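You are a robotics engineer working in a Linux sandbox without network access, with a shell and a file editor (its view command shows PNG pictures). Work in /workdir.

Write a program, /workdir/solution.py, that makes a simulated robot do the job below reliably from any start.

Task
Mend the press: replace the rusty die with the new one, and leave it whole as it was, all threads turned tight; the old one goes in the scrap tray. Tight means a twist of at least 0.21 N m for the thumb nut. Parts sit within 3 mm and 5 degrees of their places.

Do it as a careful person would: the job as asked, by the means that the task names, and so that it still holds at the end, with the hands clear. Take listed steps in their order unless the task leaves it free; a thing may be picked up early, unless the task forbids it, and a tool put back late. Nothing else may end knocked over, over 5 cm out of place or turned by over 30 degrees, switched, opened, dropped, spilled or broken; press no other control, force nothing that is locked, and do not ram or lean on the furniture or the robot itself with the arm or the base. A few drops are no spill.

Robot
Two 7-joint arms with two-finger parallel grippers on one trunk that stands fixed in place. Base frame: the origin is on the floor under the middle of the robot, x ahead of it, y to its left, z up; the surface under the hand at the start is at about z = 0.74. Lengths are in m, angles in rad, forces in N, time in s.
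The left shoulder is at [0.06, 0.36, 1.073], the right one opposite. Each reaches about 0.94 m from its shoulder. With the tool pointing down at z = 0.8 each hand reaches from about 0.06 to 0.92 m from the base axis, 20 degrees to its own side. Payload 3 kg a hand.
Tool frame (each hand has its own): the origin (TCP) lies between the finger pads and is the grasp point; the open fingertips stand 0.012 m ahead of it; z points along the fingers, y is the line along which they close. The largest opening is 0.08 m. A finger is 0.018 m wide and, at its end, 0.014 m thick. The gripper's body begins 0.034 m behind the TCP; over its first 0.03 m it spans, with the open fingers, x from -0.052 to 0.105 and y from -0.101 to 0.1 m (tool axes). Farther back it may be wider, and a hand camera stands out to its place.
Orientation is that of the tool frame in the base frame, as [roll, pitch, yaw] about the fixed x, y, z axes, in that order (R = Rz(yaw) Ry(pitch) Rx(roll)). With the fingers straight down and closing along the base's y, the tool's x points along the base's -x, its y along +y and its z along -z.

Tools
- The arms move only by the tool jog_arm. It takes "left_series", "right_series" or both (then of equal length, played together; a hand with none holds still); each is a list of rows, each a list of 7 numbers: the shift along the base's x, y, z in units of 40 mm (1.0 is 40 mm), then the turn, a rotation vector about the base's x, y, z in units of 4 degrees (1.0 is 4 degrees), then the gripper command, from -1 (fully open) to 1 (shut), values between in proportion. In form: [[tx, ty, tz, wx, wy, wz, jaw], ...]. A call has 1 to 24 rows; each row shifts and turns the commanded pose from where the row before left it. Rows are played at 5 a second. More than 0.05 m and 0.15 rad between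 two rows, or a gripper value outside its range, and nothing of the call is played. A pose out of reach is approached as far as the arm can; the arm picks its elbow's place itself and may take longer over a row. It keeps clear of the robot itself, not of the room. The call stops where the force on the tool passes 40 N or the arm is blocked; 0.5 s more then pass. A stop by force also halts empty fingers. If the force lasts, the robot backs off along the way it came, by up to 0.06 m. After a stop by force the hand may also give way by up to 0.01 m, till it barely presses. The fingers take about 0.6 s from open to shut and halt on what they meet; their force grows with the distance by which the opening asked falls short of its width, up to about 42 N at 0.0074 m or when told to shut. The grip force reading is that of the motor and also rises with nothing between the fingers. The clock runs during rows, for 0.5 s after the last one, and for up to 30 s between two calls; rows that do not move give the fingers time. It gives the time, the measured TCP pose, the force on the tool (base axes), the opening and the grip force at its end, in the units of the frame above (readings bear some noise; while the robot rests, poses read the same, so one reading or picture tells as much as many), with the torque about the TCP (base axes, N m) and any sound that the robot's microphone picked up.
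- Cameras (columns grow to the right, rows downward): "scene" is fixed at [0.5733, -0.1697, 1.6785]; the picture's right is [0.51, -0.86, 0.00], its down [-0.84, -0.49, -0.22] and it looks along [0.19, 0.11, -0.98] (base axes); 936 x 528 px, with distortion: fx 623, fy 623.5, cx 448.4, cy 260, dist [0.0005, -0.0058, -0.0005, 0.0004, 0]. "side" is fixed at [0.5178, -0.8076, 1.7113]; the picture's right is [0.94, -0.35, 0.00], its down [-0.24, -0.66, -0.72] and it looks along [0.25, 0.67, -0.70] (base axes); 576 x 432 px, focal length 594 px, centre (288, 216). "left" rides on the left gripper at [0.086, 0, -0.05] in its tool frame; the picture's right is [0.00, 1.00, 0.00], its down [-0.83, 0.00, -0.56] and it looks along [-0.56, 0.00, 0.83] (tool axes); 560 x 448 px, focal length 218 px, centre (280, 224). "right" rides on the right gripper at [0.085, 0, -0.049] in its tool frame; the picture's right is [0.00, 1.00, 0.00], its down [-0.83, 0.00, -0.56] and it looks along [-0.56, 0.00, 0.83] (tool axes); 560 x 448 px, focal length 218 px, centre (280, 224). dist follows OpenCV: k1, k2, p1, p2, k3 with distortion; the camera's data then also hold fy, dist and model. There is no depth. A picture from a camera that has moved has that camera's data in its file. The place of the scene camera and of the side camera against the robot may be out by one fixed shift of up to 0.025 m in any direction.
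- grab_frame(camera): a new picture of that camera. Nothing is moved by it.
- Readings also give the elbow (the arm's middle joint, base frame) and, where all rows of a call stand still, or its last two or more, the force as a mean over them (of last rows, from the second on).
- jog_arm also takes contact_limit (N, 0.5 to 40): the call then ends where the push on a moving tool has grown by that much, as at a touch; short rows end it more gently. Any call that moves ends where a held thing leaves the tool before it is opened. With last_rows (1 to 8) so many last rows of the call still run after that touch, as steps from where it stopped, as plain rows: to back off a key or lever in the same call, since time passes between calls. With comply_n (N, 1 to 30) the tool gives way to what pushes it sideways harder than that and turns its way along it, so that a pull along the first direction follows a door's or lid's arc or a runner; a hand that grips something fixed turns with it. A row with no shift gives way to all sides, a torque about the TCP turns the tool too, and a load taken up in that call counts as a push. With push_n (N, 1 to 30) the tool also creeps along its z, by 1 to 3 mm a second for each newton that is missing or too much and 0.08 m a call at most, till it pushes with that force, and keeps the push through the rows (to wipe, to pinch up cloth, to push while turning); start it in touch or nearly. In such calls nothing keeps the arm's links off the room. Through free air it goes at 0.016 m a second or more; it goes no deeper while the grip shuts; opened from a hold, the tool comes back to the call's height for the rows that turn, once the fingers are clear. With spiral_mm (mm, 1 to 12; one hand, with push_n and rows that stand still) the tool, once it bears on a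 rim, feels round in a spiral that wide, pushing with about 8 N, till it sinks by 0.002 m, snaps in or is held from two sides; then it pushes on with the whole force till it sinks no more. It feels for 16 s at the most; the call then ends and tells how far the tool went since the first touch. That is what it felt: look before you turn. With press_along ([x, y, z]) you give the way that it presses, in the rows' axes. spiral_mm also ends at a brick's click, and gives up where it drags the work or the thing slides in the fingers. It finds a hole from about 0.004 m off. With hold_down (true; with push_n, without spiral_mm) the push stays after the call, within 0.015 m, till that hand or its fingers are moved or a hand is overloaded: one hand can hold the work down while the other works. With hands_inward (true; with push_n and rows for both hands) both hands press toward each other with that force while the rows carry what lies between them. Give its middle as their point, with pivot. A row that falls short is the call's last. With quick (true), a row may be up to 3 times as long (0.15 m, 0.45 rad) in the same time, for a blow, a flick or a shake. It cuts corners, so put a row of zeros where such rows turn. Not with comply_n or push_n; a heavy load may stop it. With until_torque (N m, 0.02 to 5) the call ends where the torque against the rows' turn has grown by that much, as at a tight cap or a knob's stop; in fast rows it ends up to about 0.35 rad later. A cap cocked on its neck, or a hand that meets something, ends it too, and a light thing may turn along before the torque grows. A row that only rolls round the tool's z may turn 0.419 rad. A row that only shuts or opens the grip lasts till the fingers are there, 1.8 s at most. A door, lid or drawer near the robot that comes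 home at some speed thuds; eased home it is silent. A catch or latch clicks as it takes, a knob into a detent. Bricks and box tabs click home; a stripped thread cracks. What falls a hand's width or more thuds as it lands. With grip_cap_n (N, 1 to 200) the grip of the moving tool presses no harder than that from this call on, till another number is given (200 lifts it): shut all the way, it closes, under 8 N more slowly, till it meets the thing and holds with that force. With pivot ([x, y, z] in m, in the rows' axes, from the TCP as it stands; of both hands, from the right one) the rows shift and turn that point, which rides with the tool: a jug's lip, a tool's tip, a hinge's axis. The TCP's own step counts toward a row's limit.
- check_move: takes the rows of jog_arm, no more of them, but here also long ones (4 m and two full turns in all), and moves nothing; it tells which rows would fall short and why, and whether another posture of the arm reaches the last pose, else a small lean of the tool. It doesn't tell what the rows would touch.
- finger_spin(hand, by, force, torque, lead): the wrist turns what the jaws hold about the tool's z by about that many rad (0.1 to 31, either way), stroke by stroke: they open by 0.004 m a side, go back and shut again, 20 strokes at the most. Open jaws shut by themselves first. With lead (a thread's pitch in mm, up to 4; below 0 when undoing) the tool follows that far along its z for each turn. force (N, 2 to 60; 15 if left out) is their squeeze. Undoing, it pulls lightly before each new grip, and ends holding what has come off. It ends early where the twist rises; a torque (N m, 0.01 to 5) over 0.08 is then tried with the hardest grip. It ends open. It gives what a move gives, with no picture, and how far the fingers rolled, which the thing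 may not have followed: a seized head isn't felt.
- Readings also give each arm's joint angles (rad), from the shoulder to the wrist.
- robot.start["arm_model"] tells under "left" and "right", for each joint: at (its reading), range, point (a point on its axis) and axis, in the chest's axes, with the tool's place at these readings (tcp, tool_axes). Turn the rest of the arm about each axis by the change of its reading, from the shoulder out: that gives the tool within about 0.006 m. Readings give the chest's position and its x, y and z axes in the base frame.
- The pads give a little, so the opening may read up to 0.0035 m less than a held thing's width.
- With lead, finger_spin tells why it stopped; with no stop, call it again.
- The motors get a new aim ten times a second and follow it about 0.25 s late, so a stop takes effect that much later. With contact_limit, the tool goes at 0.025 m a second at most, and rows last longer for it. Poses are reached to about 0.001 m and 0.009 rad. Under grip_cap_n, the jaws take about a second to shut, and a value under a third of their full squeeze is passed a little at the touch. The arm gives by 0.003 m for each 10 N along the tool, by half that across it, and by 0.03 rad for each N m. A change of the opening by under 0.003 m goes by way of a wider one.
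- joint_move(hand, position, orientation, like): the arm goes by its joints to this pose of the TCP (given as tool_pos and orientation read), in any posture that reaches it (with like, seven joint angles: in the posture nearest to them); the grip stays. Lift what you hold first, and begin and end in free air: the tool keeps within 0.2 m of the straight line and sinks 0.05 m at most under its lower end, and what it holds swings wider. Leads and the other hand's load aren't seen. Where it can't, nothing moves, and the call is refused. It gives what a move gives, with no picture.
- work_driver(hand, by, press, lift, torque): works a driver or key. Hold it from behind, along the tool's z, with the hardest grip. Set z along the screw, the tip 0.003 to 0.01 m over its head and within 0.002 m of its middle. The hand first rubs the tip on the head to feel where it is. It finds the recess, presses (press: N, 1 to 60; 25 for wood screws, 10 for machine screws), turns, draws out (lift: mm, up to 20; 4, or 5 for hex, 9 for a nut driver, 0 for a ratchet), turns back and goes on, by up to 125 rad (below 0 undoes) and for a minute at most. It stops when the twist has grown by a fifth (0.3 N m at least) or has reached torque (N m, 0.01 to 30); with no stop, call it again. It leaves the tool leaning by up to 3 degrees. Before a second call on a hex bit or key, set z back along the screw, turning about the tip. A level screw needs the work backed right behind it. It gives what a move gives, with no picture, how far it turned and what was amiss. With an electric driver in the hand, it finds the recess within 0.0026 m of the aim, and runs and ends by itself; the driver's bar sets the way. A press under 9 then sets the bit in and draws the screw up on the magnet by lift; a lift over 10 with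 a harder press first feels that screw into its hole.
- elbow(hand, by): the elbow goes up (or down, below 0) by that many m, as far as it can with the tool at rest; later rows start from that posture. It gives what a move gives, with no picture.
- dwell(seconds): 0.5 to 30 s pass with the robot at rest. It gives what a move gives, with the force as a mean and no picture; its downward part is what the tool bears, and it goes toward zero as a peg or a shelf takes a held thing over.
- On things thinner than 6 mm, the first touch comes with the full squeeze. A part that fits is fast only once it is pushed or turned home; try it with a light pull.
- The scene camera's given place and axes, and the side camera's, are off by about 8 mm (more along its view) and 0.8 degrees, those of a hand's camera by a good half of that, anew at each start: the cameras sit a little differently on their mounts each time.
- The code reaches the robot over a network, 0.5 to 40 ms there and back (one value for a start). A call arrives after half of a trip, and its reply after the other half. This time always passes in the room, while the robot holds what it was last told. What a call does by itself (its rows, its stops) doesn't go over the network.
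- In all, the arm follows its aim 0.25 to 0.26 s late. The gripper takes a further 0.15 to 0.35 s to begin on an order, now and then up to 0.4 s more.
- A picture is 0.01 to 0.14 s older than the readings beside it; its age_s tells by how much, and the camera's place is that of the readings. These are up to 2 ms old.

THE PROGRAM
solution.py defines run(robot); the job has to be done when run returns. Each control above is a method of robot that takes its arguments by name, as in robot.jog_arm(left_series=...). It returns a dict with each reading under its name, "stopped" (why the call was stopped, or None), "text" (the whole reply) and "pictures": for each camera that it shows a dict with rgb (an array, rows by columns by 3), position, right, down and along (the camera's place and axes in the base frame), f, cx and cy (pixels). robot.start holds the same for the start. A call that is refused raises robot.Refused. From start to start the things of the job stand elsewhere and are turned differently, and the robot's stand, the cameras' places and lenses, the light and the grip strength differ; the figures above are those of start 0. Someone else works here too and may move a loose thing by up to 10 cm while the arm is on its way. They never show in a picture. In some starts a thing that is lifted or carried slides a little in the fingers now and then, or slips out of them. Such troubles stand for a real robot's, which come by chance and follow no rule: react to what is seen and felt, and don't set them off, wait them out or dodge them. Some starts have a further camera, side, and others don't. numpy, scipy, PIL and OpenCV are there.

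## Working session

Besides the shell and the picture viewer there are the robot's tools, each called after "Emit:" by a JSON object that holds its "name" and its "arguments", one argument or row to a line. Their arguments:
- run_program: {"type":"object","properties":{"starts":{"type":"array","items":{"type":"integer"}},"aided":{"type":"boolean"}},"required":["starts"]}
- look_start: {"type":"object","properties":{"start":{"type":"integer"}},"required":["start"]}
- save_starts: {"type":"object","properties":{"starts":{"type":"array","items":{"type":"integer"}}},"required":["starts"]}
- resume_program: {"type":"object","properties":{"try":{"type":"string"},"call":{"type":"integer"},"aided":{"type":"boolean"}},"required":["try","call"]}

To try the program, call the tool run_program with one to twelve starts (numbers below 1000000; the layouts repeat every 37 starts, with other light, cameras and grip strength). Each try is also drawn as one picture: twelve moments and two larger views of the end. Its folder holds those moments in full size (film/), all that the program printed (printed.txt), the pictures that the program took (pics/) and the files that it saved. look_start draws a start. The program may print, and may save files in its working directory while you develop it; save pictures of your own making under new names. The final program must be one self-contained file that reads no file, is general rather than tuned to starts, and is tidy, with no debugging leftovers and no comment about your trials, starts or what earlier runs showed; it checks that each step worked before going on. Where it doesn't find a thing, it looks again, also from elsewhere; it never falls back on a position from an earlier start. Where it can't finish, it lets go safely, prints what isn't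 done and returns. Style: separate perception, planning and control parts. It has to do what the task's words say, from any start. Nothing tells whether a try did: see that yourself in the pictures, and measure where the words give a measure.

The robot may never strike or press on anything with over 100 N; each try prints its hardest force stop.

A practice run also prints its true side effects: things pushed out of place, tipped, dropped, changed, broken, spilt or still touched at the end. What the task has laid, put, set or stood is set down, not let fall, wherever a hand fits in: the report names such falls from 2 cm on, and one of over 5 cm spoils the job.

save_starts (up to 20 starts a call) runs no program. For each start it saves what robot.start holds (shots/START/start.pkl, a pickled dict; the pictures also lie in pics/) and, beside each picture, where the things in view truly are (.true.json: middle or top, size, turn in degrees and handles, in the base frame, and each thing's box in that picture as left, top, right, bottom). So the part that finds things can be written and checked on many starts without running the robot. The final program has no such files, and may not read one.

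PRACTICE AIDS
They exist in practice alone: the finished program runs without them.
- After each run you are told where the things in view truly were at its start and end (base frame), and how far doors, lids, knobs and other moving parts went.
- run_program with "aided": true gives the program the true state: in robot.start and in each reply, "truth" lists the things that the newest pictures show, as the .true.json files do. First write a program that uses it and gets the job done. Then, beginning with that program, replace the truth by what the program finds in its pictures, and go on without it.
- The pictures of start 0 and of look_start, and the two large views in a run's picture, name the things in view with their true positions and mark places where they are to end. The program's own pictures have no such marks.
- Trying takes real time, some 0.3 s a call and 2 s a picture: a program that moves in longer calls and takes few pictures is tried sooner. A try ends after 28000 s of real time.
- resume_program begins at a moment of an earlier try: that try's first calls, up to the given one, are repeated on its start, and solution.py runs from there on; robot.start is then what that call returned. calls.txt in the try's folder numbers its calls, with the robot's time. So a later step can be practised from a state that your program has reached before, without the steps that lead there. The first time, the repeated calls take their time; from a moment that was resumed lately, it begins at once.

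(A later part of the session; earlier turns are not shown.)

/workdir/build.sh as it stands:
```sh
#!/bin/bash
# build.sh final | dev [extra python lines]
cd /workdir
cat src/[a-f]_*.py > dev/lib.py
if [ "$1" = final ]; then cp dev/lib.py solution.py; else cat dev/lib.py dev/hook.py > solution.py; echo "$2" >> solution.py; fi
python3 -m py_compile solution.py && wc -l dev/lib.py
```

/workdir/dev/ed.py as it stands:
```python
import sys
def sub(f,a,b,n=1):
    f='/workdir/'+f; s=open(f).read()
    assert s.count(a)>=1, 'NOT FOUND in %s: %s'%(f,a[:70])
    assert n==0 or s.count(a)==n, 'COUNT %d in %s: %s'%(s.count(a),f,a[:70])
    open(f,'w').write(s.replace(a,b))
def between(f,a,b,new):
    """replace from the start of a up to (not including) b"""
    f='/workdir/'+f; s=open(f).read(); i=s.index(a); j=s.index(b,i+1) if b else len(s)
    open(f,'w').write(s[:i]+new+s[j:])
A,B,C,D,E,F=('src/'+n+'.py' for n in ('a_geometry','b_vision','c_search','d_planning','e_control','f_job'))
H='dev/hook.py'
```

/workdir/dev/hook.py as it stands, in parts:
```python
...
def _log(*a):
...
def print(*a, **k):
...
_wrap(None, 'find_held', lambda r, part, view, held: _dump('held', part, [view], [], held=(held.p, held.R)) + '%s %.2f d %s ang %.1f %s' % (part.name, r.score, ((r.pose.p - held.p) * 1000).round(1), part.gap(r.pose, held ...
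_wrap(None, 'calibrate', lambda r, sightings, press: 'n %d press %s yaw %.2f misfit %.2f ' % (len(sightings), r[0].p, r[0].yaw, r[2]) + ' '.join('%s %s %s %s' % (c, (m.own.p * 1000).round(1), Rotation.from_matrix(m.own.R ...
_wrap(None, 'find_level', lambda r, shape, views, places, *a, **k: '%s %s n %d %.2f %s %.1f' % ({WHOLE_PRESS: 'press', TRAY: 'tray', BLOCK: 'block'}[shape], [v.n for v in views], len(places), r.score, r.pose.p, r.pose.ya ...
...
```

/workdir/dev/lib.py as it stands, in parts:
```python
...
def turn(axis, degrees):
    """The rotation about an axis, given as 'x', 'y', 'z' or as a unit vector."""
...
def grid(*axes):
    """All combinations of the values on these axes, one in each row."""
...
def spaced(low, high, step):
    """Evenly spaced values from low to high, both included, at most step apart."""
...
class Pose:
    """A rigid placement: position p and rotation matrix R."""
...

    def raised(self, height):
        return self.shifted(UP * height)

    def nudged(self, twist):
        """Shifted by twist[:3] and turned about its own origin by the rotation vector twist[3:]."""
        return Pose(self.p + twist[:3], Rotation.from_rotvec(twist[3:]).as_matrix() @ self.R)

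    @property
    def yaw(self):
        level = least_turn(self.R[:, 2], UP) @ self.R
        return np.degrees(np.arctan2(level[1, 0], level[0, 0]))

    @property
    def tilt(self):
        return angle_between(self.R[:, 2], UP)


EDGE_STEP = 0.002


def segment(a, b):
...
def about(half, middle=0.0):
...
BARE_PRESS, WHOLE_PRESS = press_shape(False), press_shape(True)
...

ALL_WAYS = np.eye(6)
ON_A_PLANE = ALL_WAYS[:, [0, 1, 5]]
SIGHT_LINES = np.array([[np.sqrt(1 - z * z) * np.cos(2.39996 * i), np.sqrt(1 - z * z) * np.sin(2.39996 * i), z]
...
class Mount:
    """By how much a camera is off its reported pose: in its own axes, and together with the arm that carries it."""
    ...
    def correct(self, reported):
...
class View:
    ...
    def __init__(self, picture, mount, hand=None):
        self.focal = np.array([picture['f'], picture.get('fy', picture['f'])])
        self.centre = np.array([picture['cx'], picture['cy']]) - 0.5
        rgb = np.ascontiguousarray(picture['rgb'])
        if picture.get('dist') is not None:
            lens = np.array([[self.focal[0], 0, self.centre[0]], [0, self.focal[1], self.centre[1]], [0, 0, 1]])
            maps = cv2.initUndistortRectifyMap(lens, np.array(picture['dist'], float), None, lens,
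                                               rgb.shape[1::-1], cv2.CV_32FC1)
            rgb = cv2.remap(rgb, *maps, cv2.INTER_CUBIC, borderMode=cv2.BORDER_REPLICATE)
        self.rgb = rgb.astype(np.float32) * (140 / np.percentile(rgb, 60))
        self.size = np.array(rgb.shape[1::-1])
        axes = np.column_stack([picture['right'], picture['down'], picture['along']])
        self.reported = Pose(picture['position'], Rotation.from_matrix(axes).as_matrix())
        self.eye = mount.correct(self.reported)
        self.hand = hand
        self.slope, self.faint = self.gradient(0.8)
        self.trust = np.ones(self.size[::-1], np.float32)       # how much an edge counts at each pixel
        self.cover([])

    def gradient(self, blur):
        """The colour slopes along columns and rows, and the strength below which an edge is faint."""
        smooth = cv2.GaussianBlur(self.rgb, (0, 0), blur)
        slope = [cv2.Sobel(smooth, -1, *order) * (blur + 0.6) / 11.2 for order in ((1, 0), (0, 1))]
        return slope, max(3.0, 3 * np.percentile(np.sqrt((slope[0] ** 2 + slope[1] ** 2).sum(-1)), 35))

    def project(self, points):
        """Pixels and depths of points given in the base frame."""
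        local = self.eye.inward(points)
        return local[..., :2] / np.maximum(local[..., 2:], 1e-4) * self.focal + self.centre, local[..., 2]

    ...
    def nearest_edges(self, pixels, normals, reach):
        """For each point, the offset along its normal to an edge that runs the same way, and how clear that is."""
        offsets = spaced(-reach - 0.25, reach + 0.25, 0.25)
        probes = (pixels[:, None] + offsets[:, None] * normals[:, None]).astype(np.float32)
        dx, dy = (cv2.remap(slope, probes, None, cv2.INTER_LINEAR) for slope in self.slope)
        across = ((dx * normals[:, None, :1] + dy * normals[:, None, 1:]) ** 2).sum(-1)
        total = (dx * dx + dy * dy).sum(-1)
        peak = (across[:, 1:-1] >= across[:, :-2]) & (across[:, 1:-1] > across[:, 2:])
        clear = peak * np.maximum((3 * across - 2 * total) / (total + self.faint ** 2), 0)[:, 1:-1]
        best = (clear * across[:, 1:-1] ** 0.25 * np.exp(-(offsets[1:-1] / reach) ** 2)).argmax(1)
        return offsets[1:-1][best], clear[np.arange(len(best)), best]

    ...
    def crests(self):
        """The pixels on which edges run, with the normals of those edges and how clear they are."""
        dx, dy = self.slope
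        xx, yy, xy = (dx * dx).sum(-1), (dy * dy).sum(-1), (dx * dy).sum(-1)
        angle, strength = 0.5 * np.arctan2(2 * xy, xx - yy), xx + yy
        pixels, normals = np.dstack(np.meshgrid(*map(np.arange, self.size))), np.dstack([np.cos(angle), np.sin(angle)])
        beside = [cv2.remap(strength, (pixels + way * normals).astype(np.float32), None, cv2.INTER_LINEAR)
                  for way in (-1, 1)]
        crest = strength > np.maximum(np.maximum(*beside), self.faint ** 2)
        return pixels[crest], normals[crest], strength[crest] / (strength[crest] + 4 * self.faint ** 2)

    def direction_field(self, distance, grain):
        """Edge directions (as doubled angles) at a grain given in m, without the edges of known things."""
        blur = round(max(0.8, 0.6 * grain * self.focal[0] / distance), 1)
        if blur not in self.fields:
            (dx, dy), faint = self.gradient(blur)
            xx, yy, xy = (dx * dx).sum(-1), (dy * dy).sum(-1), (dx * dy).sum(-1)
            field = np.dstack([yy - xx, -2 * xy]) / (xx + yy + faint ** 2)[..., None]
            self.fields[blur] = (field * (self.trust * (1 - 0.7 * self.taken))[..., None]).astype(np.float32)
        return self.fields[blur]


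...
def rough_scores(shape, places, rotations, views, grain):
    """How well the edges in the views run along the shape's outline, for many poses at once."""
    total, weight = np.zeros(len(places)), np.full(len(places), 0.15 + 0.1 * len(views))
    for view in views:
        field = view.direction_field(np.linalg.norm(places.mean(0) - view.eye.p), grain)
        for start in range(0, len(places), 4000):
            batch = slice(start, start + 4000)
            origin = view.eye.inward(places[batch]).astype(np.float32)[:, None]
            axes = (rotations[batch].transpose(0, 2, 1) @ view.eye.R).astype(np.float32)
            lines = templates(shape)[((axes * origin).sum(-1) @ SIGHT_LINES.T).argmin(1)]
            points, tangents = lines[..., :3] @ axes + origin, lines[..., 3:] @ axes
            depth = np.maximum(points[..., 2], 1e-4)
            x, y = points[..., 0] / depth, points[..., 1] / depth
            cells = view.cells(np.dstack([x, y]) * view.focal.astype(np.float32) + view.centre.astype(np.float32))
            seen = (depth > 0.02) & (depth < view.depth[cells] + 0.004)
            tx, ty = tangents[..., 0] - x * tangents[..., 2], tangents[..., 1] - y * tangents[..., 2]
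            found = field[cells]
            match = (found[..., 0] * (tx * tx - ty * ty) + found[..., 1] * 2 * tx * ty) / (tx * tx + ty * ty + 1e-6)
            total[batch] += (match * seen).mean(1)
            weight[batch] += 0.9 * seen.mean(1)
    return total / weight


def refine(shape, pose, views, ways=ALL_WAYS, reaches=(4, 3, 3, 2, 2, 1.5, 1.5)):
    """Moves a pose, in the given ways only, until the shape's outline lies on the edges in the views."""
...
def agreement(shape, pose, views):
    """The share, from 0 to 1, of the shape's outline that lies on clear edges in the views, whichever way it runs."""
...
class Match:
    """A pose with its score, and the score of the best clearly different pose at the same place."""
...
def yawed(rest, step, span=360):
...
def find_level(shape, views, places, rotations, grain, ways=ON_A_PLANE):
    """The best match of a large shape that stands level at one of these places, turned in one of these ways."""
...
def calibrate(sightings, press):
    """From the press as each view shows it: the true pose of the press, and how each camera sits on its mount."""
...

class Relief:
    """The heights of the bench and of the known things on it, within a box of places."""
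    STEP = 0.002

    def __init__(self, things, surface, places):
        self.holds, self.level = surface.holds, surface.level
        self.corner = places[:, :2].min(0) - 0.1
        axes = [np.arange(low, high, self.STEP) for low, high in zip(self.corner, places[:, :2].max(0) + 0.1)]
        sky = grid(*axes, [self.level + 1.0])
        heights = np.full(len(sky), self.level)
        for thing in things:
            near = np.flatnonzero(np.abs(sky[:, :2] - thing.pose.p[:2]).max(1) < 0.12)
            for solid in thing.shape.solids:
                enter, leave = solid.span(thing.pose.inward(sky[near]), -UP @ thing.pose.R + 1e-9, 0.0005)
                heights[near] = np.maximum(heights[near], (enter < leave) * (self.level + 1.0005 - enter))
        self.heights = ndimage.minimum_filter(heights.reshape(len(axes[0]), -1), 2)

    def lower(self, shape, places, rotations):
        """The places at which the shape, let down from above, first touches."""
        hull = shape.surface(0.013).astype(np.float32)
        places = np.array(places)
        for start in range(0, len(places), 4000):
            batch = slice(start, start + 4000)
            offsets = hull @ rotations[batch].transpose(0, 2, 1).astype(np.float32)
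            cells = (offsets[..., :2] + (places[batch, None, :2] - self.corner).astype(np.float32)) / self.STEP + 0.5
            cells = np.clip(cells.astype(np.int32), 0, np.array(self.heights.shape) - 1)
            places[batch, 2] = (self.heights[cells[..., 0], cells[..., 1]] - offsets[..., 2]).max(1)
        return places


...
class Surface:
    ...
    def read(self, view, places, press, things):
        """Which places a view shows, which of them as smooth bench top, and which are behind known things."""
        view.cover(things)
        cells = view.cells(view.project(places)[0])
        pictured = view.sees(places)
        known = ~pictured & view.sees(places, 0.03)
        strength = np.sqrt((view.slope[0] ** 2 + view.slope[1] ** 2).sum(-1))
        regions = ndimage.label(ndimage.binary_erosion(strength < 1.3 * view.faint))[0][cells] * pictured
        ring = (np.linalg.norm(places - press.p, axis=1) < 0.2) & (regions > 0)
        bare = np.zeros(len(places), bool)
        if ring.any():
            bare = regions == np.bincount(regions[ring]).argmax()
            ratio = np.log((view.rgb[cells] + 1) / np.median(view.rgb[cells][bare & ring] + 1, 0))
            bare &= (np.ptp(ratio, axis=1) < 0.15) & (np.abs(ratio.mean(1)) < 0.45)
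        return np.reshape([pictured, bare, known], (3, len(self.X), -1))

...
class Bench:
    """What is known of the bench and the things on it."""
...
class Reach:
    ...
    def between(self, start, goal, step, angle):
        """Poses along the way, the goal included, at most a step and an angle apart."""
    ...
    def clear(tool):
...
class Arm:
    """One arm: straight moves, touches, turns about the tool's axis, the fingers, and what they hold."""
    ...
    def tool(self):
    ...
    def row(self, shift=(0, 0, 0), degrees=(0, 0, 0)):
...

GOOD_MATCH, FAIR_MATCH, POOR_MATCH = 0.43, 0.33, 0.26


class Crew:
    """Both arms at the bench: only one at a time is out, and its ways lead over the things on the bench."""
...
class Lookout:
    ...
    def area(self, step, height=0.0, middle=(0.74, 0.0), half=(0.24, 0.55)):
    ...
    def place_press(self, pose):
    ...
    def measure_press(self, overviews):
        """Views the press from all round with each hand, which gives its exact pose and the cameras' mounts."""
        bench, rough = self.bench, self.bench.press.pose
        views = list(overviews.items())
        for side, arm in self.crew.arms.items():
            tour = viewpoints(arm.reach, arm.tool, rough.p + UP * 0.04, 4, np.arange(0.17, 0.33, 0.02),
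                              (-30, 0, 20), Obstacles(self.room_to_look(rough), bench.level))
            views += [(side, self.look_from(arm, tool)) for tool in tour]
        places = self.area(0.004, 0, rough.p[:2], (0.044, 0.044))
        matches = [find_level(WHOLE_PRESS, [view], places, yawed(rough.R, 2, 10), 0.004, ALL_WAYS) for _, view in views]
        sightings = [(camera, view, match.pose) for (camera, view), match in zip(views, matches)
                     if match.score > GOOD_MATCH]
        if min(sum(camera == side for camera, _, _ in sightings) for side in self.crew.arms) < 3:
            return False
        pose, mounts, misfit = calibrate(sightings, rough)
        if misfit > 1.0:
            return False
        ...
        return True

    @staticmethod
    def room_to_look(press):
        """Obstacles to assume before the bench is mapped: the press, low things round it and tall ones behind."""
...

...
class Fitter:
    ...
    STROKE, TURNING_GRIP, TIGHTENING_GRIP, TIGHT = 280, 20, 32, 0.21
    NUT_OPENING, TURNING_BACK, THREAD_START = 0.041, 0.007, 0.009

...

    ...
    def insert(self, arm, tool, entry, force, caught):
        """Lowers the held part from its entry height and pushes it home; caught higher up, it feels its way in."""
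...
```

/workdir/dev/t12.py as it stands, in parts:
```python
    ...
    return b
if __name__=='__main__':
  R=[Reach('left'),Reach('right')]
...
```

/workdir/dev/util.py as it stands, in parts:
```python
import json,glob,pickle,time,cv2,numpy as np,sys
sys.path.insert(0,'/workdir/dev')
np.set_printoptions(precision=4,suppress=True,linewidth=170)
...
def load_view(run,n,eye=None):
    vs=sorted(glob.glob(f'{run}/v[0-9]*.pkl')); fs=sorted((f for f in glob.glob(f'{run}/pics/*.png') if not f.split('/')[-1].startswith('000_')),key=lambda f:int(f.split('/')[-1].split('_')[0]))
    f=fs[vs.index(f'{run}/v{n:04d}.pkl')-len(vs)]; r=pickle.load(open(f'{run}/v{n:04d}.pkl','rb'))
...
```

View /workdir/view/g.png

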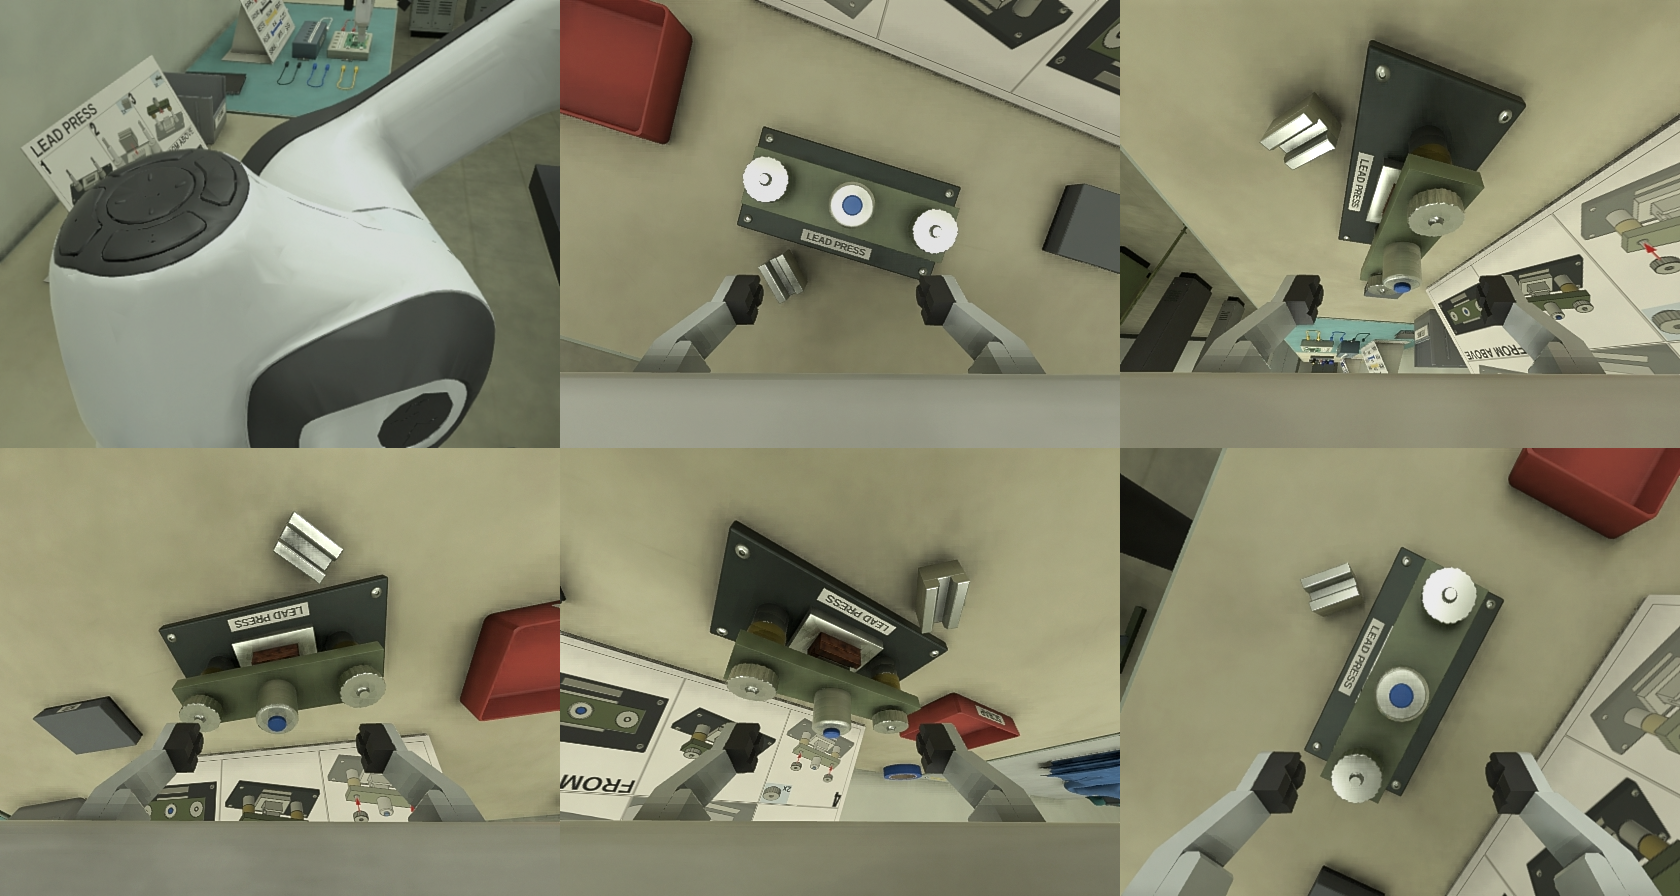

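```bash
cd /workdir; sed -n 1,200p runs/025_start19/moves.txt | awk -F'[][ ]' '$2>=80 && $2<=92' | cut -c1-330; echo; awk -F'[][ ]' '$2>=322 && $2<=338' runs/025_start19/moves.txt | cut -c1-330; grep calibrate runs/025_start19/log.txt; sed -n 20,30p runs/025_start19/log.txt | cut -c1-200;  sed -n 50,60p runs/025_start19/log.txt | cut -c1-200; grep -h calibrate runs/025_start*/log.txt | cut -c66-260
```

```text
[80 180.6] jog_arm r 17  [0.6203, -0.6005, 0.992] [0.4, 0.3, 0.0] [0.01, -0.01, -0.02] 0.0798 0.1 q -0.3 0.3 -0.1 1.9 0.0 0.9 -0.4 
[81 186.0] jog_arm l 24  [0.7525, 0.1067, 0.8739] [-0.6, -0.5, 1.2] [-0.03, 0.03, -0.04] 0.0408 0.0 q 0.1 0.9 0.4 1.3 -0.3 1.0 -2.7 
[82 187.3] jog_arm l 4  [0.7685, 0.0434, 0.8591] [0.4, 0.2, -0.2] [0.03, 0.01, 0.0] 0.0408 0.1 q 0.2 1.1 0.4 1.0 -0.4 1.1 -3.1 
[83 188.0] jog_arm l 1  [0.7683, 0.0456, 0.8474] [0.7, -0.1, 0.6] [0.05, 0.0, 0.01] 0.0408 0.0 q 0.2 1.1 0.4 1.1 -0.4 1.1 -3.1 
[84 190.3] jog_arm l 8 {'contact_limit': 5} [0.7676, 0.0444, 0.8201] [-0.1, -0.1, 1.7] [0.02, -0.06, 0.03] 0.0408 0.1 q 0.2 1.1 0.4 1.0 -0.4 1.1 -3.1 
[85 191.1] jog_arm l 1 {'grip_cap_n': 32} [0.7674, 0.0443, 0.8201] [-0.2, -1.1, -0.3] [0.02, 0.04, 0.0] 0.0328 0.1 q 0.2 1.1 0.4 1.0 -0.4 1.1 -3.1 stops so far: 1, the hardest at 40 N | stopped in row 1 (left hand): the force on the tool passed its limit at 40 N (the readings are from after the stop); the commanded pose is now t
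[86 194.0] jog_arm l 12 {'quick': True} [0.7683, 0.0431, 0.8216] [3.3, -1.6, -1.9] [0.02, -0.03, 0.02] 0.029 32.2 q 0.6 1.1 -0.3 1.0 0.3 1.0 1.5 stops so far: 1, the hardest at 40 N
[87 195.1] jog_arm l 1  [0.7678, 0.0445, 0.8218] [-0.6, -0.9, 0.7] [-0.03, 0.02, -0.01] 0.0408 0.1 q 0.6 1.1 -0.3 1.1 0.3 1.0 1.5 stops so far: 1, the hardest at 40 N
[88 198.0] jog_arm l 12  [0.7679, 0.0441, 0.822] [-0.6, -0.4, -0.1] [0.0, 0.03, 0.02] 0.0408 0.1 q 0.2 1.1 0.4 1.0 -0.5 1.1 -3.1 stops so far: 1, the hardest at 40 N
[89 198.9] jog_arm l 1  [0.7681, 0.0459, 0.8204] [0.7, 0.7, 1.3] [0.02, -0.05, 0.02] 0.0408 0.2 q 0.2 1.1 0.4 1.0 -0.5 1.1 -3.1 stops so far: 1, the hardest at 40 N
[90 199.6] jog_arm l 1  [0.7674, 0.0439, 0.8202] [-0.4, -0.2, 0.3] [0.0, 0.02, -0.01] 0.0408 0.0 q 0.2 1.1 0.4 1.0 -0.5 1.1 -3.0 stops so far: 1, the hardest at 40 N
[91 201.1] jog_arm l 1 {'grip_cap_n': 20} [0.7673, 0.0431, 0.8203] [-1.8, -1.1, 0.0] [-0.05, 0.05, 0.02] 0.0296 20.1 q 0.2 1.1 0.4 1.0 -0.5 1.1 -3.1 stops so far: 1, the hardest at 40 N
[92 204.1] jog_arm l 12 {'quick': True} [0.7677, 0.0417, 0.8209] [-0.4, -4.4, -2.0] [0.08, 0.06, -0.01] 0.0286 17.3 q 0.6 1.1 -0.3 1.1 0.3 1.0 1.5 stops so far: 1, the hardest at 40 N

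[322 591.5] jog_arm l 1 {'grip_cap_n': 20} [0.7686, 0.0445, 0.8233] [3.8, -3.4, -0.4] [0.03, 0.04, -0.01] 0.0293 20.2 q 0.6 1.1 -0.2 1.1 0.2 1.0 1.6 stops so far: 1, the hardest at 40 N
[323 594.5] jog_arm l 12 {'quick': True, 'until_torque': 0.12} [0.7683, 0.0425, 0.8226] [3.9, -6.6, -0.8] [0.04, 0.02, 0.02] 0.0287 17.3 q 0.1 1.1 0.5 1.0 -0.6 1.1 -3.0 stops so far: 1, the hardest at 40 N
[324 596.3] jog_arm l 1  [0.7683, 0.0425, 0.8227] [-0.1, -0.7, -0.5] [0.0, 0.01, 0.01] 0.0408 0.0 q 0.1 1.1 0.5 1.0 -0.6 1.1 -3.0 stops so far: 1, the hardest at 40 N
[325 599.2] jog_arm l 12  [0.7683, 0.0458, 0.8219] [-0.6, 0.7, -0.6] [-0.04, 0.01, -0.04] 0.0408 0.0 q 0.5 1.1 -0.2 1.0 0.2 1.0 1.6 stops so far: 1, the hardest at 40 N
[326 599.9] jog_arm l 1  [0.7679, 0.0445, 0.8222] [-0.2, 0.4, 0.2] [0.04, 0.0, 0.0] 0.0408 0.1 q 0.5 1.1 -0.2 1.0 0.2 1.0 1.6 stops so far: 1, the hardest at 40 N
[327 601.2] jog_arm l 1 {'grip_cap_n': 20} [0.7682, 0.0442, 0.8229] [2.5, -0.2, 0.1] [0.02, 0.01, -0.03] 0.0294 20.0 q 0.5 1.1 -0.2 1.0 0.2 1.0 1.6 stops so far: 1, the hardest at 40 N
[328 604.3] jog_arm l 12 {'quick': True, 'until_torque': 0.12} [0.7684, 0.0424, 0.822] [4.7, -4.5, 0.2] [-0.14, -0.01, 0.02] 0.0288 17.3 q 0.1 1.1 0.5 1.0 -0.6 1.1 -3.0 stops so far: 1, the hardest at 40 N
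[329 605.9] jog_arm l 1  [0.7684, 0.0424, 0.8219] [0.3, -0.7, -0.6] [-0.01, -0.01, -0.03] 0.0407 0.1 q 0.1 1.1 0.5 1.0 -0.6 1.1 -3.0 stops so far: 1, the hardest at 40 N
[330 608.9] jog_arm l 12  [0.7676, 0.0439, 0.8212] [-0.4, -0.4, -0.4] [0.0, 0.03, 0.03] 0.0407 0.0 q 0.5 1.1 -0.2 1.1 0.2 1.0 1.6 stops so far: 1, the hardest at 40 N
[331 610.4] jog_arm l 1 {'grip_cap_n': 20} [0.7684, 0.0438, 0.8218] [1.6, 0.2, 0.5] [-0.02, 0.0, -0.01] 0.0294 19.8 q 0.5 1.1 -0.2 1.0 0.2 1.0 1.6 stops so far: 1, the hardest at 40 N
[332 613.4] jog_arm l 12 {'quick': True, 'until_torque': 0.12} [0.7688, 0.0423, 0.8206] [4.8, -4.7, 0.2] [0.1, -0.07, 0.0] 0.0289 17.1 q 0.1 1.1 0.5 1.0 -0.6 1.1 -3.0 stops so far: 1, the hardest at 40 N
[333 614.9] jog_arm l 1  [0.7688, 0.0423, 0.8206] [-0.1, -0.6, -0.3] [-0.01, 0.01, 0.01] 0.0407 0.2 q 0.1 1.1 0.5 1.0 -0.6 1.1 -3.0 stops so far: 1, the hardest at 40 N
[334 617.3] jog_arm l 12  [0.7675, 0.0441, 0.8205] [-0.3, -0.4, -0.2] [-0.03, 0.02, -0.01] 0.0407 0.1 q 0.4 1.1 0.0 1.1 -0.0 1.0 0.0 stops so far: 2, the hardest at 40 N | stopped in row 10 (left hand): the force on the tool passed its limit at 40 N (the readings are from after the stop); the commanded pose is now the measured o
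[335 620.2] jog_arm l 12  [0.7679, 0.0435, 0.8205] [0.2, 0.3, 0.1] [0.03, -0.01, 0.01] 0.0407 0.0 q 0.5 1.1 -0.2 1.1 0.2 1.0 1.6 stops so far: 2, the hardest at 40 N
[336 621.5] jog_arm l 1 {'grip_cap_n': 20} [0.7681, 0.0434, 0.8205] [6.3, -2.9, 0.6] [0.0, 0.1, -0.03] 0.0296 20.2 q 0.5 1.1 -0.2 1.1 0.2 1.0 1.6 stops so far: 2, the hardest at 40 N
[337 625.1] jog_arm l 12 {'quick': True, 'until_torque': 0.12} [0.7687, 0.0424, 0.8202] [0.2, -0.6, 1.1] [-0.04, 0.01, -0.13] 0.0287 17.6 q 0.1 1.1 0.5 1.0 -0.6 1.1 -3.0 stops so far: 2, the hardest at 40 N | stopped in row 12 (left hand): the torque grew by the amount asked; the commanded pose is now the measured one
[338 626.2] jog_arm l 1  [0.7687, 0.0424, 0.8202] [0.1, -0.1, 0.1] [0.0, -0.04, 0.0] 0.0409 0.0 q 0.1 1.1 0.5 1.0 -0.6 1.1 -3.0 stops so far: 2, the hardest at 40 N
[26 51s] calibrate n 12 press [ 0.7679 -0.0149  0.7389] yaw 0.13 misfit 0.33 left [-3.6  0.4 -3.9] [ 0.2  0.2 -0.6] [-0.3 -1.4  1.5] right [ 4.5  5.  -3.3] [-0.1  0.1 -0.7] [ 0.3  1.5 -1.5] scene [ 11.9 -10.7   5.6] [ 0.8 -0.3 -0.8] [ 0. -0. -0.] side [-6.   5.3 15.3] [0.2 0.1 0.4] [ 0. -0. -0.] (0.7s)
[73 167s] placing right thumb nut [ 0.7679 -0.16    0.7529] att [  0.  -0. 127.] tilt 0 
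[75 172s] find_held right thumb nut 0.53 d [0.  0.7 1.3] ang 0.0 [ 0.7675 -0.1593  0.7747] yaw -142.8 tilt 0.1 ERR [-0.5  1.7 -1.3] yaw 0.0 (true tilt 1) 
[79 177s] ===== take_off ['left thumb nut'] real 271
[85 190s]   NOTE jog_arm {'grip_cap_n': 32} stops so far: 1, the hardest at 40 N | stopped in row 1 (left hand): the force on the tool passed its limit at 40 N (the readings are from after the stop); 
[137 287s] placing left thumb nut [0.7079 0.15   0.7529] att [ 0. -0. 71.] tilt 0 
[139 289s] find_held left thumb nut 0.60 d [-1.8  1.1  0.8] ang 0.0 [0.7074 0.152  0.7758] yaw 160.9 tilt 0.2 ERR [-1.6 -1.  -0.2] yaw 0.0 (true tilt 0) 
[139 289s] placing left thumb nut [0.7084 0.1479 0.7537] att [ 0. -0. 71.] tilt 0 
[144 296s] ===== take_off ['bridge'] real 354
[151 311s] placing bridge [ 0.7079 -0.3696  0.7758] att [-0. -0. 90.] tilt 0 
[153 315s] find_held bridge 0.59 d [-0.   0.2  0.1] ang 0.0 [ 0.7075 -0.3695  0.8027] yaw -0.1 tilt 0.2 ERR [ 0.5  0.5 -1.3] yaw -0.1 (true tilt 1) (0.9s)
[157 321s] ===== scrap [] real 371
[226 429s] find_held right thumb nut 0.55 d [ 0.  -0.   0.2] ang 0.0 [ 0.7694 -0.0713  0.8379] yaw 0.1 tilt 0.5 ERR [ 0.4  0.7 -1.1] yaw 0.0 (true tilt 1) 
[284 527s] confirm right thumb nut 0.60 gap 0.4 mm 0.0 deg [ 0.7678 -0.0732  0.8139] yaw 0.1 tilt 0.0 ERR [-0.2 -0.2 -1.1] yaw 0.0 (true tilt 0)
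[284 527s] ===== fasten ['left thumb nut'] real 528
[287 535s] confirm left thumb nut 0.59 gap 0.8 mm 0.0 deg [0.7088 0.1504 0.7459] yaw 0.1 tilt 0.0 ERR [-0.2 -0.6 -1.1] yaw 0.0 (true tilt 0)
[294 544s] find_held left thumb nut 0.55 d [ 0.   0.9 -0.3] ang 0.0 [0.7688 0.0433 0.8379] yaw 30.0 tilt 0.2 ERR [-0.2  0.3 -1.1] yaw 0.0 (true tilt 0) 
[334 615s]   NOTE jog_arm {} stops so far: 2, the hardest at 40 N | stopped in row 10 (left hand): the force on the tool passed its limit at 40 N (the readings are from after the stop); the commanded 
[352 645s] confirm left thumb nut 0.56 gap 0.6 mm 0.0 deg [0.7677 0.0425 0.8139] yaw 0.1 tilt 0.0 ERR [-0.3 -0.5 -1.1] yaw 0.0 (true tilt 0)
[352 645s] PRINT Done: the new die is in, both nuts are tight, and the rusty die is in the scrap tray.
[353 650s] END real 623
sfit 0.37 left [-0.1 -2.2  4.9] [-0.1 -0.   0.3] [-0.   0.8 -0. ] right [2.  1.9 4.3] [ 0.1 -0.1  0.1] [ 0.1 -0.8  0. ] scene [ 3.1  4.2 -6.1] [ 0.1  0.2 -0.2] [-0. -0.  0.] side [-8.1  9.6 -6.8]
 misfit 0.25 left [ 1.3 -3.8  1.6] [-0.4 -0.3  0.8] [0.3 0.9 0.5] right [ 0.9 -0.9  3.7] [ 0.   0.1 -0.1] [-0.3 -0.9 -0.5] scene [-1.8  8.   4.2] [-0.1 -0.2 -0.3] [-0.  0. -0.] (0.5s)
misfit 0.16 left [0.2 1.4 3.6] [ 0.1  0.1 -0.2] [0.4 1.  0.8] right [ 0.3 -4.1  0.3] [0.2 0.2 0.2] [-0.4 -1.  -0.8] scene [  1.9   0.1 -11.6] [-0.  -0.1  0.9] [-0. -0.  0.] side [ 4.6  9.8 -3.5] 
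misfit 0.26 left [-0.9 -1.2 -0.3] [ 0.4 -0.6 -0.1] [0.4 0.9 0.5] right [ 0.2 -1.7  3.8] [-0.2  0.2 -0.1] [-0.4 -0.9 -0.5] scene [-5.2  7.9  7.7] [ 0.7  0.1 -0.2] [-0.  0. -0.] side [-0.   2.5 -5.
misfit 0.53 left [ 1.6  0.6 -2.1] [ 0.1 -0.2  0.2] [ 0.9 -0.3 -0.1] right [-1.  -4.6  4.6] [ 0.3  0.  -0.5] [-1.   0.3  0.2] scene [-16.5   3.3  11.3] [-0.7 -0.6  0. ] [ 0.  0. -0.] side [2.  3.4
misfit 0.33 left [-3.6  0.4 -3.9] [ 0.2  0.2 -0.6] [-0.3 -1.4  1.5] right [ 4.5  5.  -3.3] [-0.1  0.1 -0.7] [ 0.3  1.5 -1.5] scene [ 11.9 -10.7   5.6] [ 0.8 -0.3 -0.8] [ 0. -0. -0.] side [-6.   5
misfit 0.22 left [-5.5  1.6  1. ] [-0.2 -0.   0.2] [0.8 0.7 0.7] right [-1.3 -2.6 -0.1] [-0.5 -0.2  0.3] [-0.8 -0.7 -0.7] scene [-3.2 10.7 13.5] [-0.5  0.2 -0.7] [-0.  0. -0.] side [2.2 3.3 2.1] 
 misfit 0.66 left [0.5 1.8 1.6] [-0.   0.5  0. ] [-0.3 -1.  -0.1] right [-0.4  1.6 -9.5] [-0.6 -0.5  0.5] [0.2 1.  0.1] scene [7.  1.2 3.9] [-0.6  0.4 -0.6] [ 0. -0. -0.] side [ 3.8 12.8  1.5] [ 
 misfit 0.56 left [0.1 1.3 0.4] [ 0.2 -0.2 -0. ] [ 0.8 -0.2  0.7] right [-1.9 -1.4  6.6] [ 0.1  0.2 -0. ] [-0.8  0.2 -0.7] scene [-13.2  -5.5   9.7] [-0.1  0.5  0.9] [ 0.  0. -0.] side [-0.2 11. 
misfit 0.20 left [-6.9  3.4  2. ] [ 0.1 -0.  -0.4] [-1.1 -0.5  0.5] right [0.8 0.7 3.2] [-0.2  0.   0.1] [ 1.1  0.5 -0.5] scene [14.8  9.7  2.7] [-0.  -0.4 -0.2] [-0. -0. -0.] side [-4.6  7.3 -3.
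misfit 0.27 left [-2.4 -4.7  1.6] [ 0.5 -0.1  0.2] [-0.6  0.6  0.8] right [-1.3  5.3  3.5] [ 0.  -0.3  0.2] [ 0.6 -0.6 -0.7] scene [1.9 9.2 0.4] [-0.8 -0.3  0.5] [-0. -0. -0.] side [-3.3  5.9 -2.
```

```bash
cd /workdir; cat > dev/t13.py <<'EOF'
import sys,resource,re; sys.path.insert(0,'/workdir/dev')
from util import *
def survey_views(run):
    L=[l for l in open(run+'/log.txt') if 'find_level press' in l]
    ns=[int(re.search(r'press \[(\d+)\]',l).group(1)) for l in L]
    m=re.search(r'\[ *([-\d.]+) +([-\d.]+) +([-\d.]+) *\] ([-\d.]+)',L[0][L[0].index(' n '):]); rough=Pose([float(m.group(i)) for i in (1,2,3)],turn('z',float(m.group(4))))
    ns=sorted(int(f[-8:-4]) for f in glob.glob(run+'/v[0-9]*.pkl'))
    last=int(L[1][1:L[1].index(' ')]); return rough,[load_view(run,n) for n in ns if n<=last]
if __name__=='__main__':
  for run in sys.argv[1:]:
    rough,vs=survey_views(run); views=[(v.cam,v) for v in vs]; t=time.time()
    class Cr: pass
    c=Cr(); c.bench=Bench(); c.body=Cr(); c.body.mounts={}; c.bench.level=0.74
    r=lib.measure(views,rough)
    if r is None: print(run,'FAILED'); continue
    pose,mounts=r[:2]
    print(run[5:],'%.1fs'%(time.time()-t),'err',((pose.p-[0.768,round((pose.p[1]+0.015)/0.05)*0.05-0.015,0.74])*1000).round(1),'yaw %.2f'%pose.yaw,'carrier',(mounts['left'].carrier*1000).round(1),'z',((pose.p[2]-0.74-np.array([mounts[s].carrier[2] for s in('left','right')]))*1000).round(1),r[2:],'MB',resource.getrusage(0).ru_maxrss//1024,flush=True)
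EOF
cat > /tmp/m0.py <<'EOF'
import sys; sys.path.insert(0,'/workdir/dev')
import lib; from lib import *
def measure(views,rough):
    places=grid(*(spaced(*about(0.044,m),0.004) for m in rough.p[:2]),[0.74])
    matches = [find_level(WHOLE_PRESS, [view], places, yawed(rough.R, 2, 10), 0.004, ALL_WAYS) for _, view in views]
    sightings = [(camera, view, match.pose) for (camera, view), match in zip(views, matches) if match.score > 0.43]
    p,m,f=calibrate(sightings,rough); return p,m,round(float(f),2),' '.join('%.0f'%(100*x.score) for x in matches)
lib.measure=measure
import runpy; runpy.run_path('/workdir/dev/t13.py',run_name='__main__')
EOF
OMP_NUM_THREADS=1 python3 /tmp/m0.py runs/025_start1[145689] runs/025_start17 runs/025_start2*
```

```text
025_start11 7.0s err [ 0.4 -0.5 -0.4] yaw -0.13 carrier [-0.   0.8 -0. ] z [-0.3 -0.4] (0.37, '67 67 75 69 75 63 68 75 65 58 75 79') MB 419
025_start14 5.5s err [ 0.3 -0.1  0.3] yaw -0.07 carrier [0.3 0.9 0.5] z [-0.2  0.7] (0.25, '59 65 74 5 59 64 72 73 64 61 67 73') MB 652
025_start15 5.4s err [-0.1 -0.1  0.5] yaw -0.01 carrier [0.2 1.3 1.4] z [-0.9  1.9] (0.49, '62 65 72 62 73 60 63 60 73 61 48 74') MB 664
025_start16 5.1s err [ 0.3 -0.5  0.3] yaw -0.00 carrier [0.5 0.8 0.2] z [0.  0.5] (0.22, '64 67 77 57 74 68 65 42 74 67 65 63') MB 664
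025_start18 5.1s err [-0.2 -0.5 -0.7] yaw 0.11 carrier [ 0.9 -0.3 -0.1] z [-0.6 -0.9] (0.53, '62 64 72 65 73 66 65 64 72 47 40 71') MB 664
025_start19 5.4s err [-0.1  0.1 -1.1] yaw 0.13 carrier [-0.3 -1.4  1.5] z [-2.6  0.4] (0.34, '61 69 74 64 70 45 60 58 79 63 67 77') MB 676
025_start17 5.3s err [-0.4 -1.  -0.2] yaw -0.56 carrier [1.1 0.2 0.4] z [-0.7  0.2] (0.62, '64 68 71 9 77 41 31 26 52 64 57 75') MB 682
025_start20 5.5s err [-0.1 -0.1 -0.1] yaw 0.07 carrier [0.8 0.7 0.7] z [-0.8  0.5] (0.22, '62 65 75 67 74 65 64 61 76 63 68 74') MB 682
025_start21 5.9s err [ 0.2 -0.6 -0.1] yaw -0.01 carrier [-0.3 -1.  -0.1] z [ 0.  -0.3] (0.66, '64 67 73 69 60 67 72 76 76 55 53 71') MB 682
025_start25 5.9s err [-0.2 -0.5 -0.6] yaw -0.04 carrier [ 0.8 -0.2  0.7] z [-1.4  0.1] (0.58, '61 69 75 71 72 61 60 57 75 65 48 73') MB 682
025_start27 5.8s err [ 0.1  0.  -0.4] yaw 0.09 carrier [-1.1 -0.5  0.5] z [-0.9  0.1] (0.2, '61 68 75 64 71 63 60 58 75 64 42 75') MB 693
025_start29 5.8s err [0.2 0.1 0.1] yaw 0.04 carrier [-0.6  0.6  0.8] z [-0.7  0.8] (0.27, '63 67 69 64 74 68 64 65 75 65 64 64') MB 693
```

```bash
cd /workdir; cat > /tmp/e1.py <<'EOF'
import sys; sys.path.insert(0,'/workdir/dev')
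from ed import *
sub(B,"""        self.rgb = rgb.astype(np.float32) * (140 / np.percentile(rgb, 60))
""","""        self.raw, self.gain = rgb, np.float32(140 / np.percentile(rgb, 60))
""")
sub(B,"self.slope, self.faint = self.gradient(0.8)","self.slopes, self.faint = self.structure(0.8)")
between(B,"    def gradient(self, blur):","    def project(self",'''    @property
    def rgb(self):
        """The colours, brought to a common brightness."""
        return self.raw * self.gain

    def structure(self, blur):
        """The products xx, yy and xy of the colour slopes, and the squared slope below which an edge is faint."""
        smooth = cv2.GaussianBlur(self.rgb, (0, 0), blur)
        dx, dy = (cv2.Sobel(smooth, -1, *order, scale=(blur + 0.6) / 11.2) for order in ((1, 0), (0, 1)))
        slopes = np.dstack([(a * b).sum(-1) for a, b in ((dx, dx), (dy, dy), (dx, dy))])
        return slopes, 9 * max(1.0, float(np.percentile(slopes[..., 0] + slopes[..., 1], 35)))

''')
sub(B,"""        dx, dy = (cv2.remap(slope, probes, None, cv2.INTER_LINEAR) for slope in self.slope)
        across = ((dx * normals[:, None, :1] + dy * normals[:, None, 1:]) ** 2).sum(-1)
        total = (dx * dx + dy * dy).sum(-1)
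""","""        xx, yy, xy = np.moveaxis(cv2.remap(self.slopes, probes, None, cv2.INTER_LINEAR), -1, 0)
        x, y = normals.T[..., None]
        across, total = np.abs(xx * x * x + yy * y * y + 2 * xy * x * y), xx + yy
""")
sub(B,"(total + self.faint ** 2)","(total + self.faint)")
sub(B,"""        dx, dy = self.slope
        xx, yy, xy = (dx * dx).sum(-1), (dy * dy).sum(-1), (dx * dy).sum(-1)
""","""        xx, yy, xy = np.moveaxis(self.slopes, -1, 0)
""")
sub(B,"self.faint ** 2","self.faint",0)
sub(B,"""            (dx, dy), faint = self.gradient(blur)
            xx, yy, xy = (dx * dx).sum(-1), (dy * dy).sum(-1), (dx * dy).sum(-1)
            field = np.dstack([yy - xx, -2 * xy]) / (xx + yy + faint ** 2)[..., None]
""","""            slopes, faint = self.structure(blur)
            xx, yy, xy = np.moveaxis(slopes, -1, 0)
            field = np.dstack([yy - xx, -2 * xy]) / (xx + yy + faint)[..., None]
""")
sub(C,"""        strength = np.sqrt((view.slope[0] ** 2 + view.slope[1] ** 2).sum(-1))
        regions = ndimage.label(ndimage.binary_erosion(strength < 1.3 * view.faint))[0][cells] * pictured
""","""        smooth = view.slopes[..., :2].sum(-1) < 1.7 * view.faint
        regions = ndimage.label(ndimage.binary_erosion(smooth))[0][cells] * pictured
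""")
for f in (B,C):
    sub(f,"len(places), 4000)","len(places), BATCH)"); sub(f,"start + 4000","start + BATCH")
sub(B,"ALL_WAYS = np.eye(6)\n","BATCH = 500                 # how many poses are worked on at once\nALL_WAYS = np.eye(6)\n")
sub(C,"class Relief:",'''def measure(views, rough):
    """The pose of the press and the cameras' mounts from named views of it, or None if these do not agree."""
    places = rough.p + grid(*[spaced(-0.04, 0.04, 0.005)] * 2, [-0.008, 0, 0.008])
    matches = [find_level(WHOLE_PRESS, [view], places, yawed(rough.R, 2, 10), 0.004, ALL_WAYS) for _, view in views]
    for _ in range(3):
        sightings = [(*named, match.pose) for named, match in zip(views, matches) if match.score > GOOD_MATCH]
        if not sightings:
            return None
        press, mounts, misfit = calibrate(sightings, rough)
        for camera, view in views:
            view.eye = mounts.get(camera, Mount()).correct(view.reported)
        poses = [refine(WHOLE_PRESS, press, [view]) for _, view in views]
        matches = [Match(pose, agreement(WHOLE_PRESS, pose, [view])) for pose, (_, view) in zip(poses, views)]
    fewest = min(sum(camera == side for camera, _, _ in sightings) for side in ('left', 'right'))
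    return (press, mounts) if fewest >= 3 and misfit < 1.0 else None


class Relief:''')
sub(F,"GOOD_MATCH, FAIR_MATCH, POOR_MATCH = 0.43, 0.33, 0.26\n\n\n","")
sub(B,"BATCH = 500 ","GOOD_MATCH, FAIR_MATCH, POOR_MATCH = 0.43, 0.33, 0.26\nBATCH = 500 ")
between(F,"        places = self.area(0.004, 0, rough.p[:2], (0.044","    @staticmethod\n    def room_to_look",'''        measured = measure(views, rough)
        if measured:
            self.place_press(measured[0])
            self.body.mounts.update(measured[1])
        return bool(measured)

''')
sub(F,"NUT_OPENING, TURNING_BACK, THREAD_START = 0.041, 0.007, 0.009","NUT_OPENING, TURNING_BACK, THREAD_START = 0.041, 0.0085, 0.009")
EOF
python3 /tmp/e1.py; ./build.sh dev ""; cat > /tmp/m1.py <<'EOF'
import sys; sys.path.insert(0,'/workdir/dev')
import lib; from lib import *
c=lib.calibrate; LOG=[]
def cal(s,p):
    r=c(s,p); LOG.append('%d:%.2f'%(len(s),r[2])); return r
lib.calibrate=cal; m=lib.measure
def me(v,r):
    LOG.clear(); x=m(v,r); return x and (*x,' '.join(LOG))
lib.measure=me
import runpy; runpy.run_path('/workdir/dev/t13.py',run_name='__main__')
EOF
OMP_NUM_THREADS=1 python3 /tmp/m1.py runs/025_start1[145689] runs/025_start17 runs/025_start2*
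```

```text
2002 dev/lib.py
025_start11 8.8s err [ 0.2 -0.3  0.2] yaw -0.09 carrier [-0.2  1.   0.5] z [-0.3  0.7] ('12:0.47 12:0.28 12:0.22',) MB 221
025_start14 7.3s err [ 0.3 -0.1  0.2] yaw -0.06 carrier [0.3 0.9 0.5] z [-0.2  0.7] ('11:0.76 11:0.24 11:0.24',) MB 292
025_start15 7.5s err [ 0.2 -0.4 -0.2] yaw 0.00 carrier [0.4 1.  0.8] z [-1.   0.6] ('12:0.17 12:0.17 12:0.17',) MB 293
025_start16 7.2s err [ 0.4 -0.6  0. ] yaw 0.03 carrier [0.4 0.9 0.5] z [-0.4  0.5] ('12:0.33 12:0.25 12:0.25',) MB 296
025_start18 7.4s err [-0.2 -0.5  0.2] yaw 0.02 carrier [ 0.9 -0.3  0.7] z [-0.5  0.9] ('12:0.20 12:0.19 12:0.19',) MB 296
025_start19 7.4s err [-0.4 -0.  -0.4] yaw 0.05 carrier [-0.  -1.3  0.8] z [-1.2  0.4] ('12:0.25 12:0.24 12:0.24',) MB 296
025_start17 8.9s err [-0.2 -0.6  0.1] yaw -0.06 carrier [ 0.9 -0.1  0.5] z [-0.4  0.6] ('11:0.60 11:0.24 11:0.24',) MB 296
025_start20 8.5s err [-0.  -0.1 -0.1] yaw 0.07 carrier [0.8 0.7 0.7] z [-0.8  0.5] ('12:0.22 12:0.21 12:0.21',) MB 296
025_start21 8.0s err [ 0.  -0.4  0.2] yaw 0.05 carrier [-0.5 -0.8  0.2] z [0.  0.4] ('12:0.59 12:0.37 12:0.22',) MB 296
025_start25 8.8s err [ 0.  -0.4 -0.4] yaw 0.21 carrier [ 0.9 -0.2  1. ] z [-1.5  0.6] ('12:0.24 12:0.24 12:0.24',) MB 296
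025_start27 8.8s err [ 0.1  0.  -0.3] yaw 0.09 carrier [-1.1 -0.5  0.5] z [-0.9  0.2] ('11:0.20 12:0.20 12:0.21',) MB 296
025_start29 8.7s err [0.2 0.2 0.1] yaw 0.04 carrier [-0.6  0.6  0.8] z [-0.7  0.9] ('12:0.41 12:0.26 12:0.26',) MB 296
```

```bash
cd /workdir; cat >> dev/hook.py <<'EOF'
STRESS = 0
_play, _take = Arm.play, Arm.take
_D = dict(rng=None, left=None, done=[])
def _stress_take(s, part, grip, pose):
    _take(s, part, grip, pose)
    if _D['rng'] is None: _D['rng'] = np.random.default_rng(int(abs(s.tool.p[0]) * 1e7))
    _D['left'] = int(_D['rng'].integers(3, 14)) if _D['rng'].random() < STRESS and part.name not in _D['done'] and len(_D['done']) < 3 else None
def _stress_play(s, rows, **options):
    if s.part and _D['left'] is not None and not options:
        k = _D['left']
        if k < len(rows) - 3:
            _D['left'] = None; _D['done'].append(s.part.name); _log('STRESS drop', s.part.name)
            rows = rows[:k + 3]; wide = 1 - (s.width + 0.02) / 0.04
            rows = [r[:6] + [wide] if i >= k else r for i, r in enumerate(rows)] + [[0.0] * 6 + [wide], s.row(), s.row(), s.row(), s.row(), s.row()]
        else: _D['left'] = max(0, k - len(rows))
    return _play(s, rows, **options)
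Arm.play, Arm.take = _stress_play, _stress_take
EOF
./build.sh dev "STRESS=0.35"; cat > dev/sum.sh <<'EOF'
#!/bin/bash
# one line per try: outcome and troubles
for r in /workdir/runs/$1_start*; do echo "${r##*/} $(grep -c . $r/calls.txt) $(grep 'PRINT\|STRESS\|Error\|stops so far.*passed its' $r/log.txt | sed 's/PRINT //; s/Trouble: //; s/ out of the fingers//; s/the //g; s/ [0-9]*s\]/]/; s/Done: .*/DONE/; s/Not done.*//; s/  NOTE.*/FORCE/' | tr '\n' ' ' | cut -c1-${2:-700})"; done
EOF
chmod +x dev/sum.sh
```

```text
2002 dev/lib.py
```

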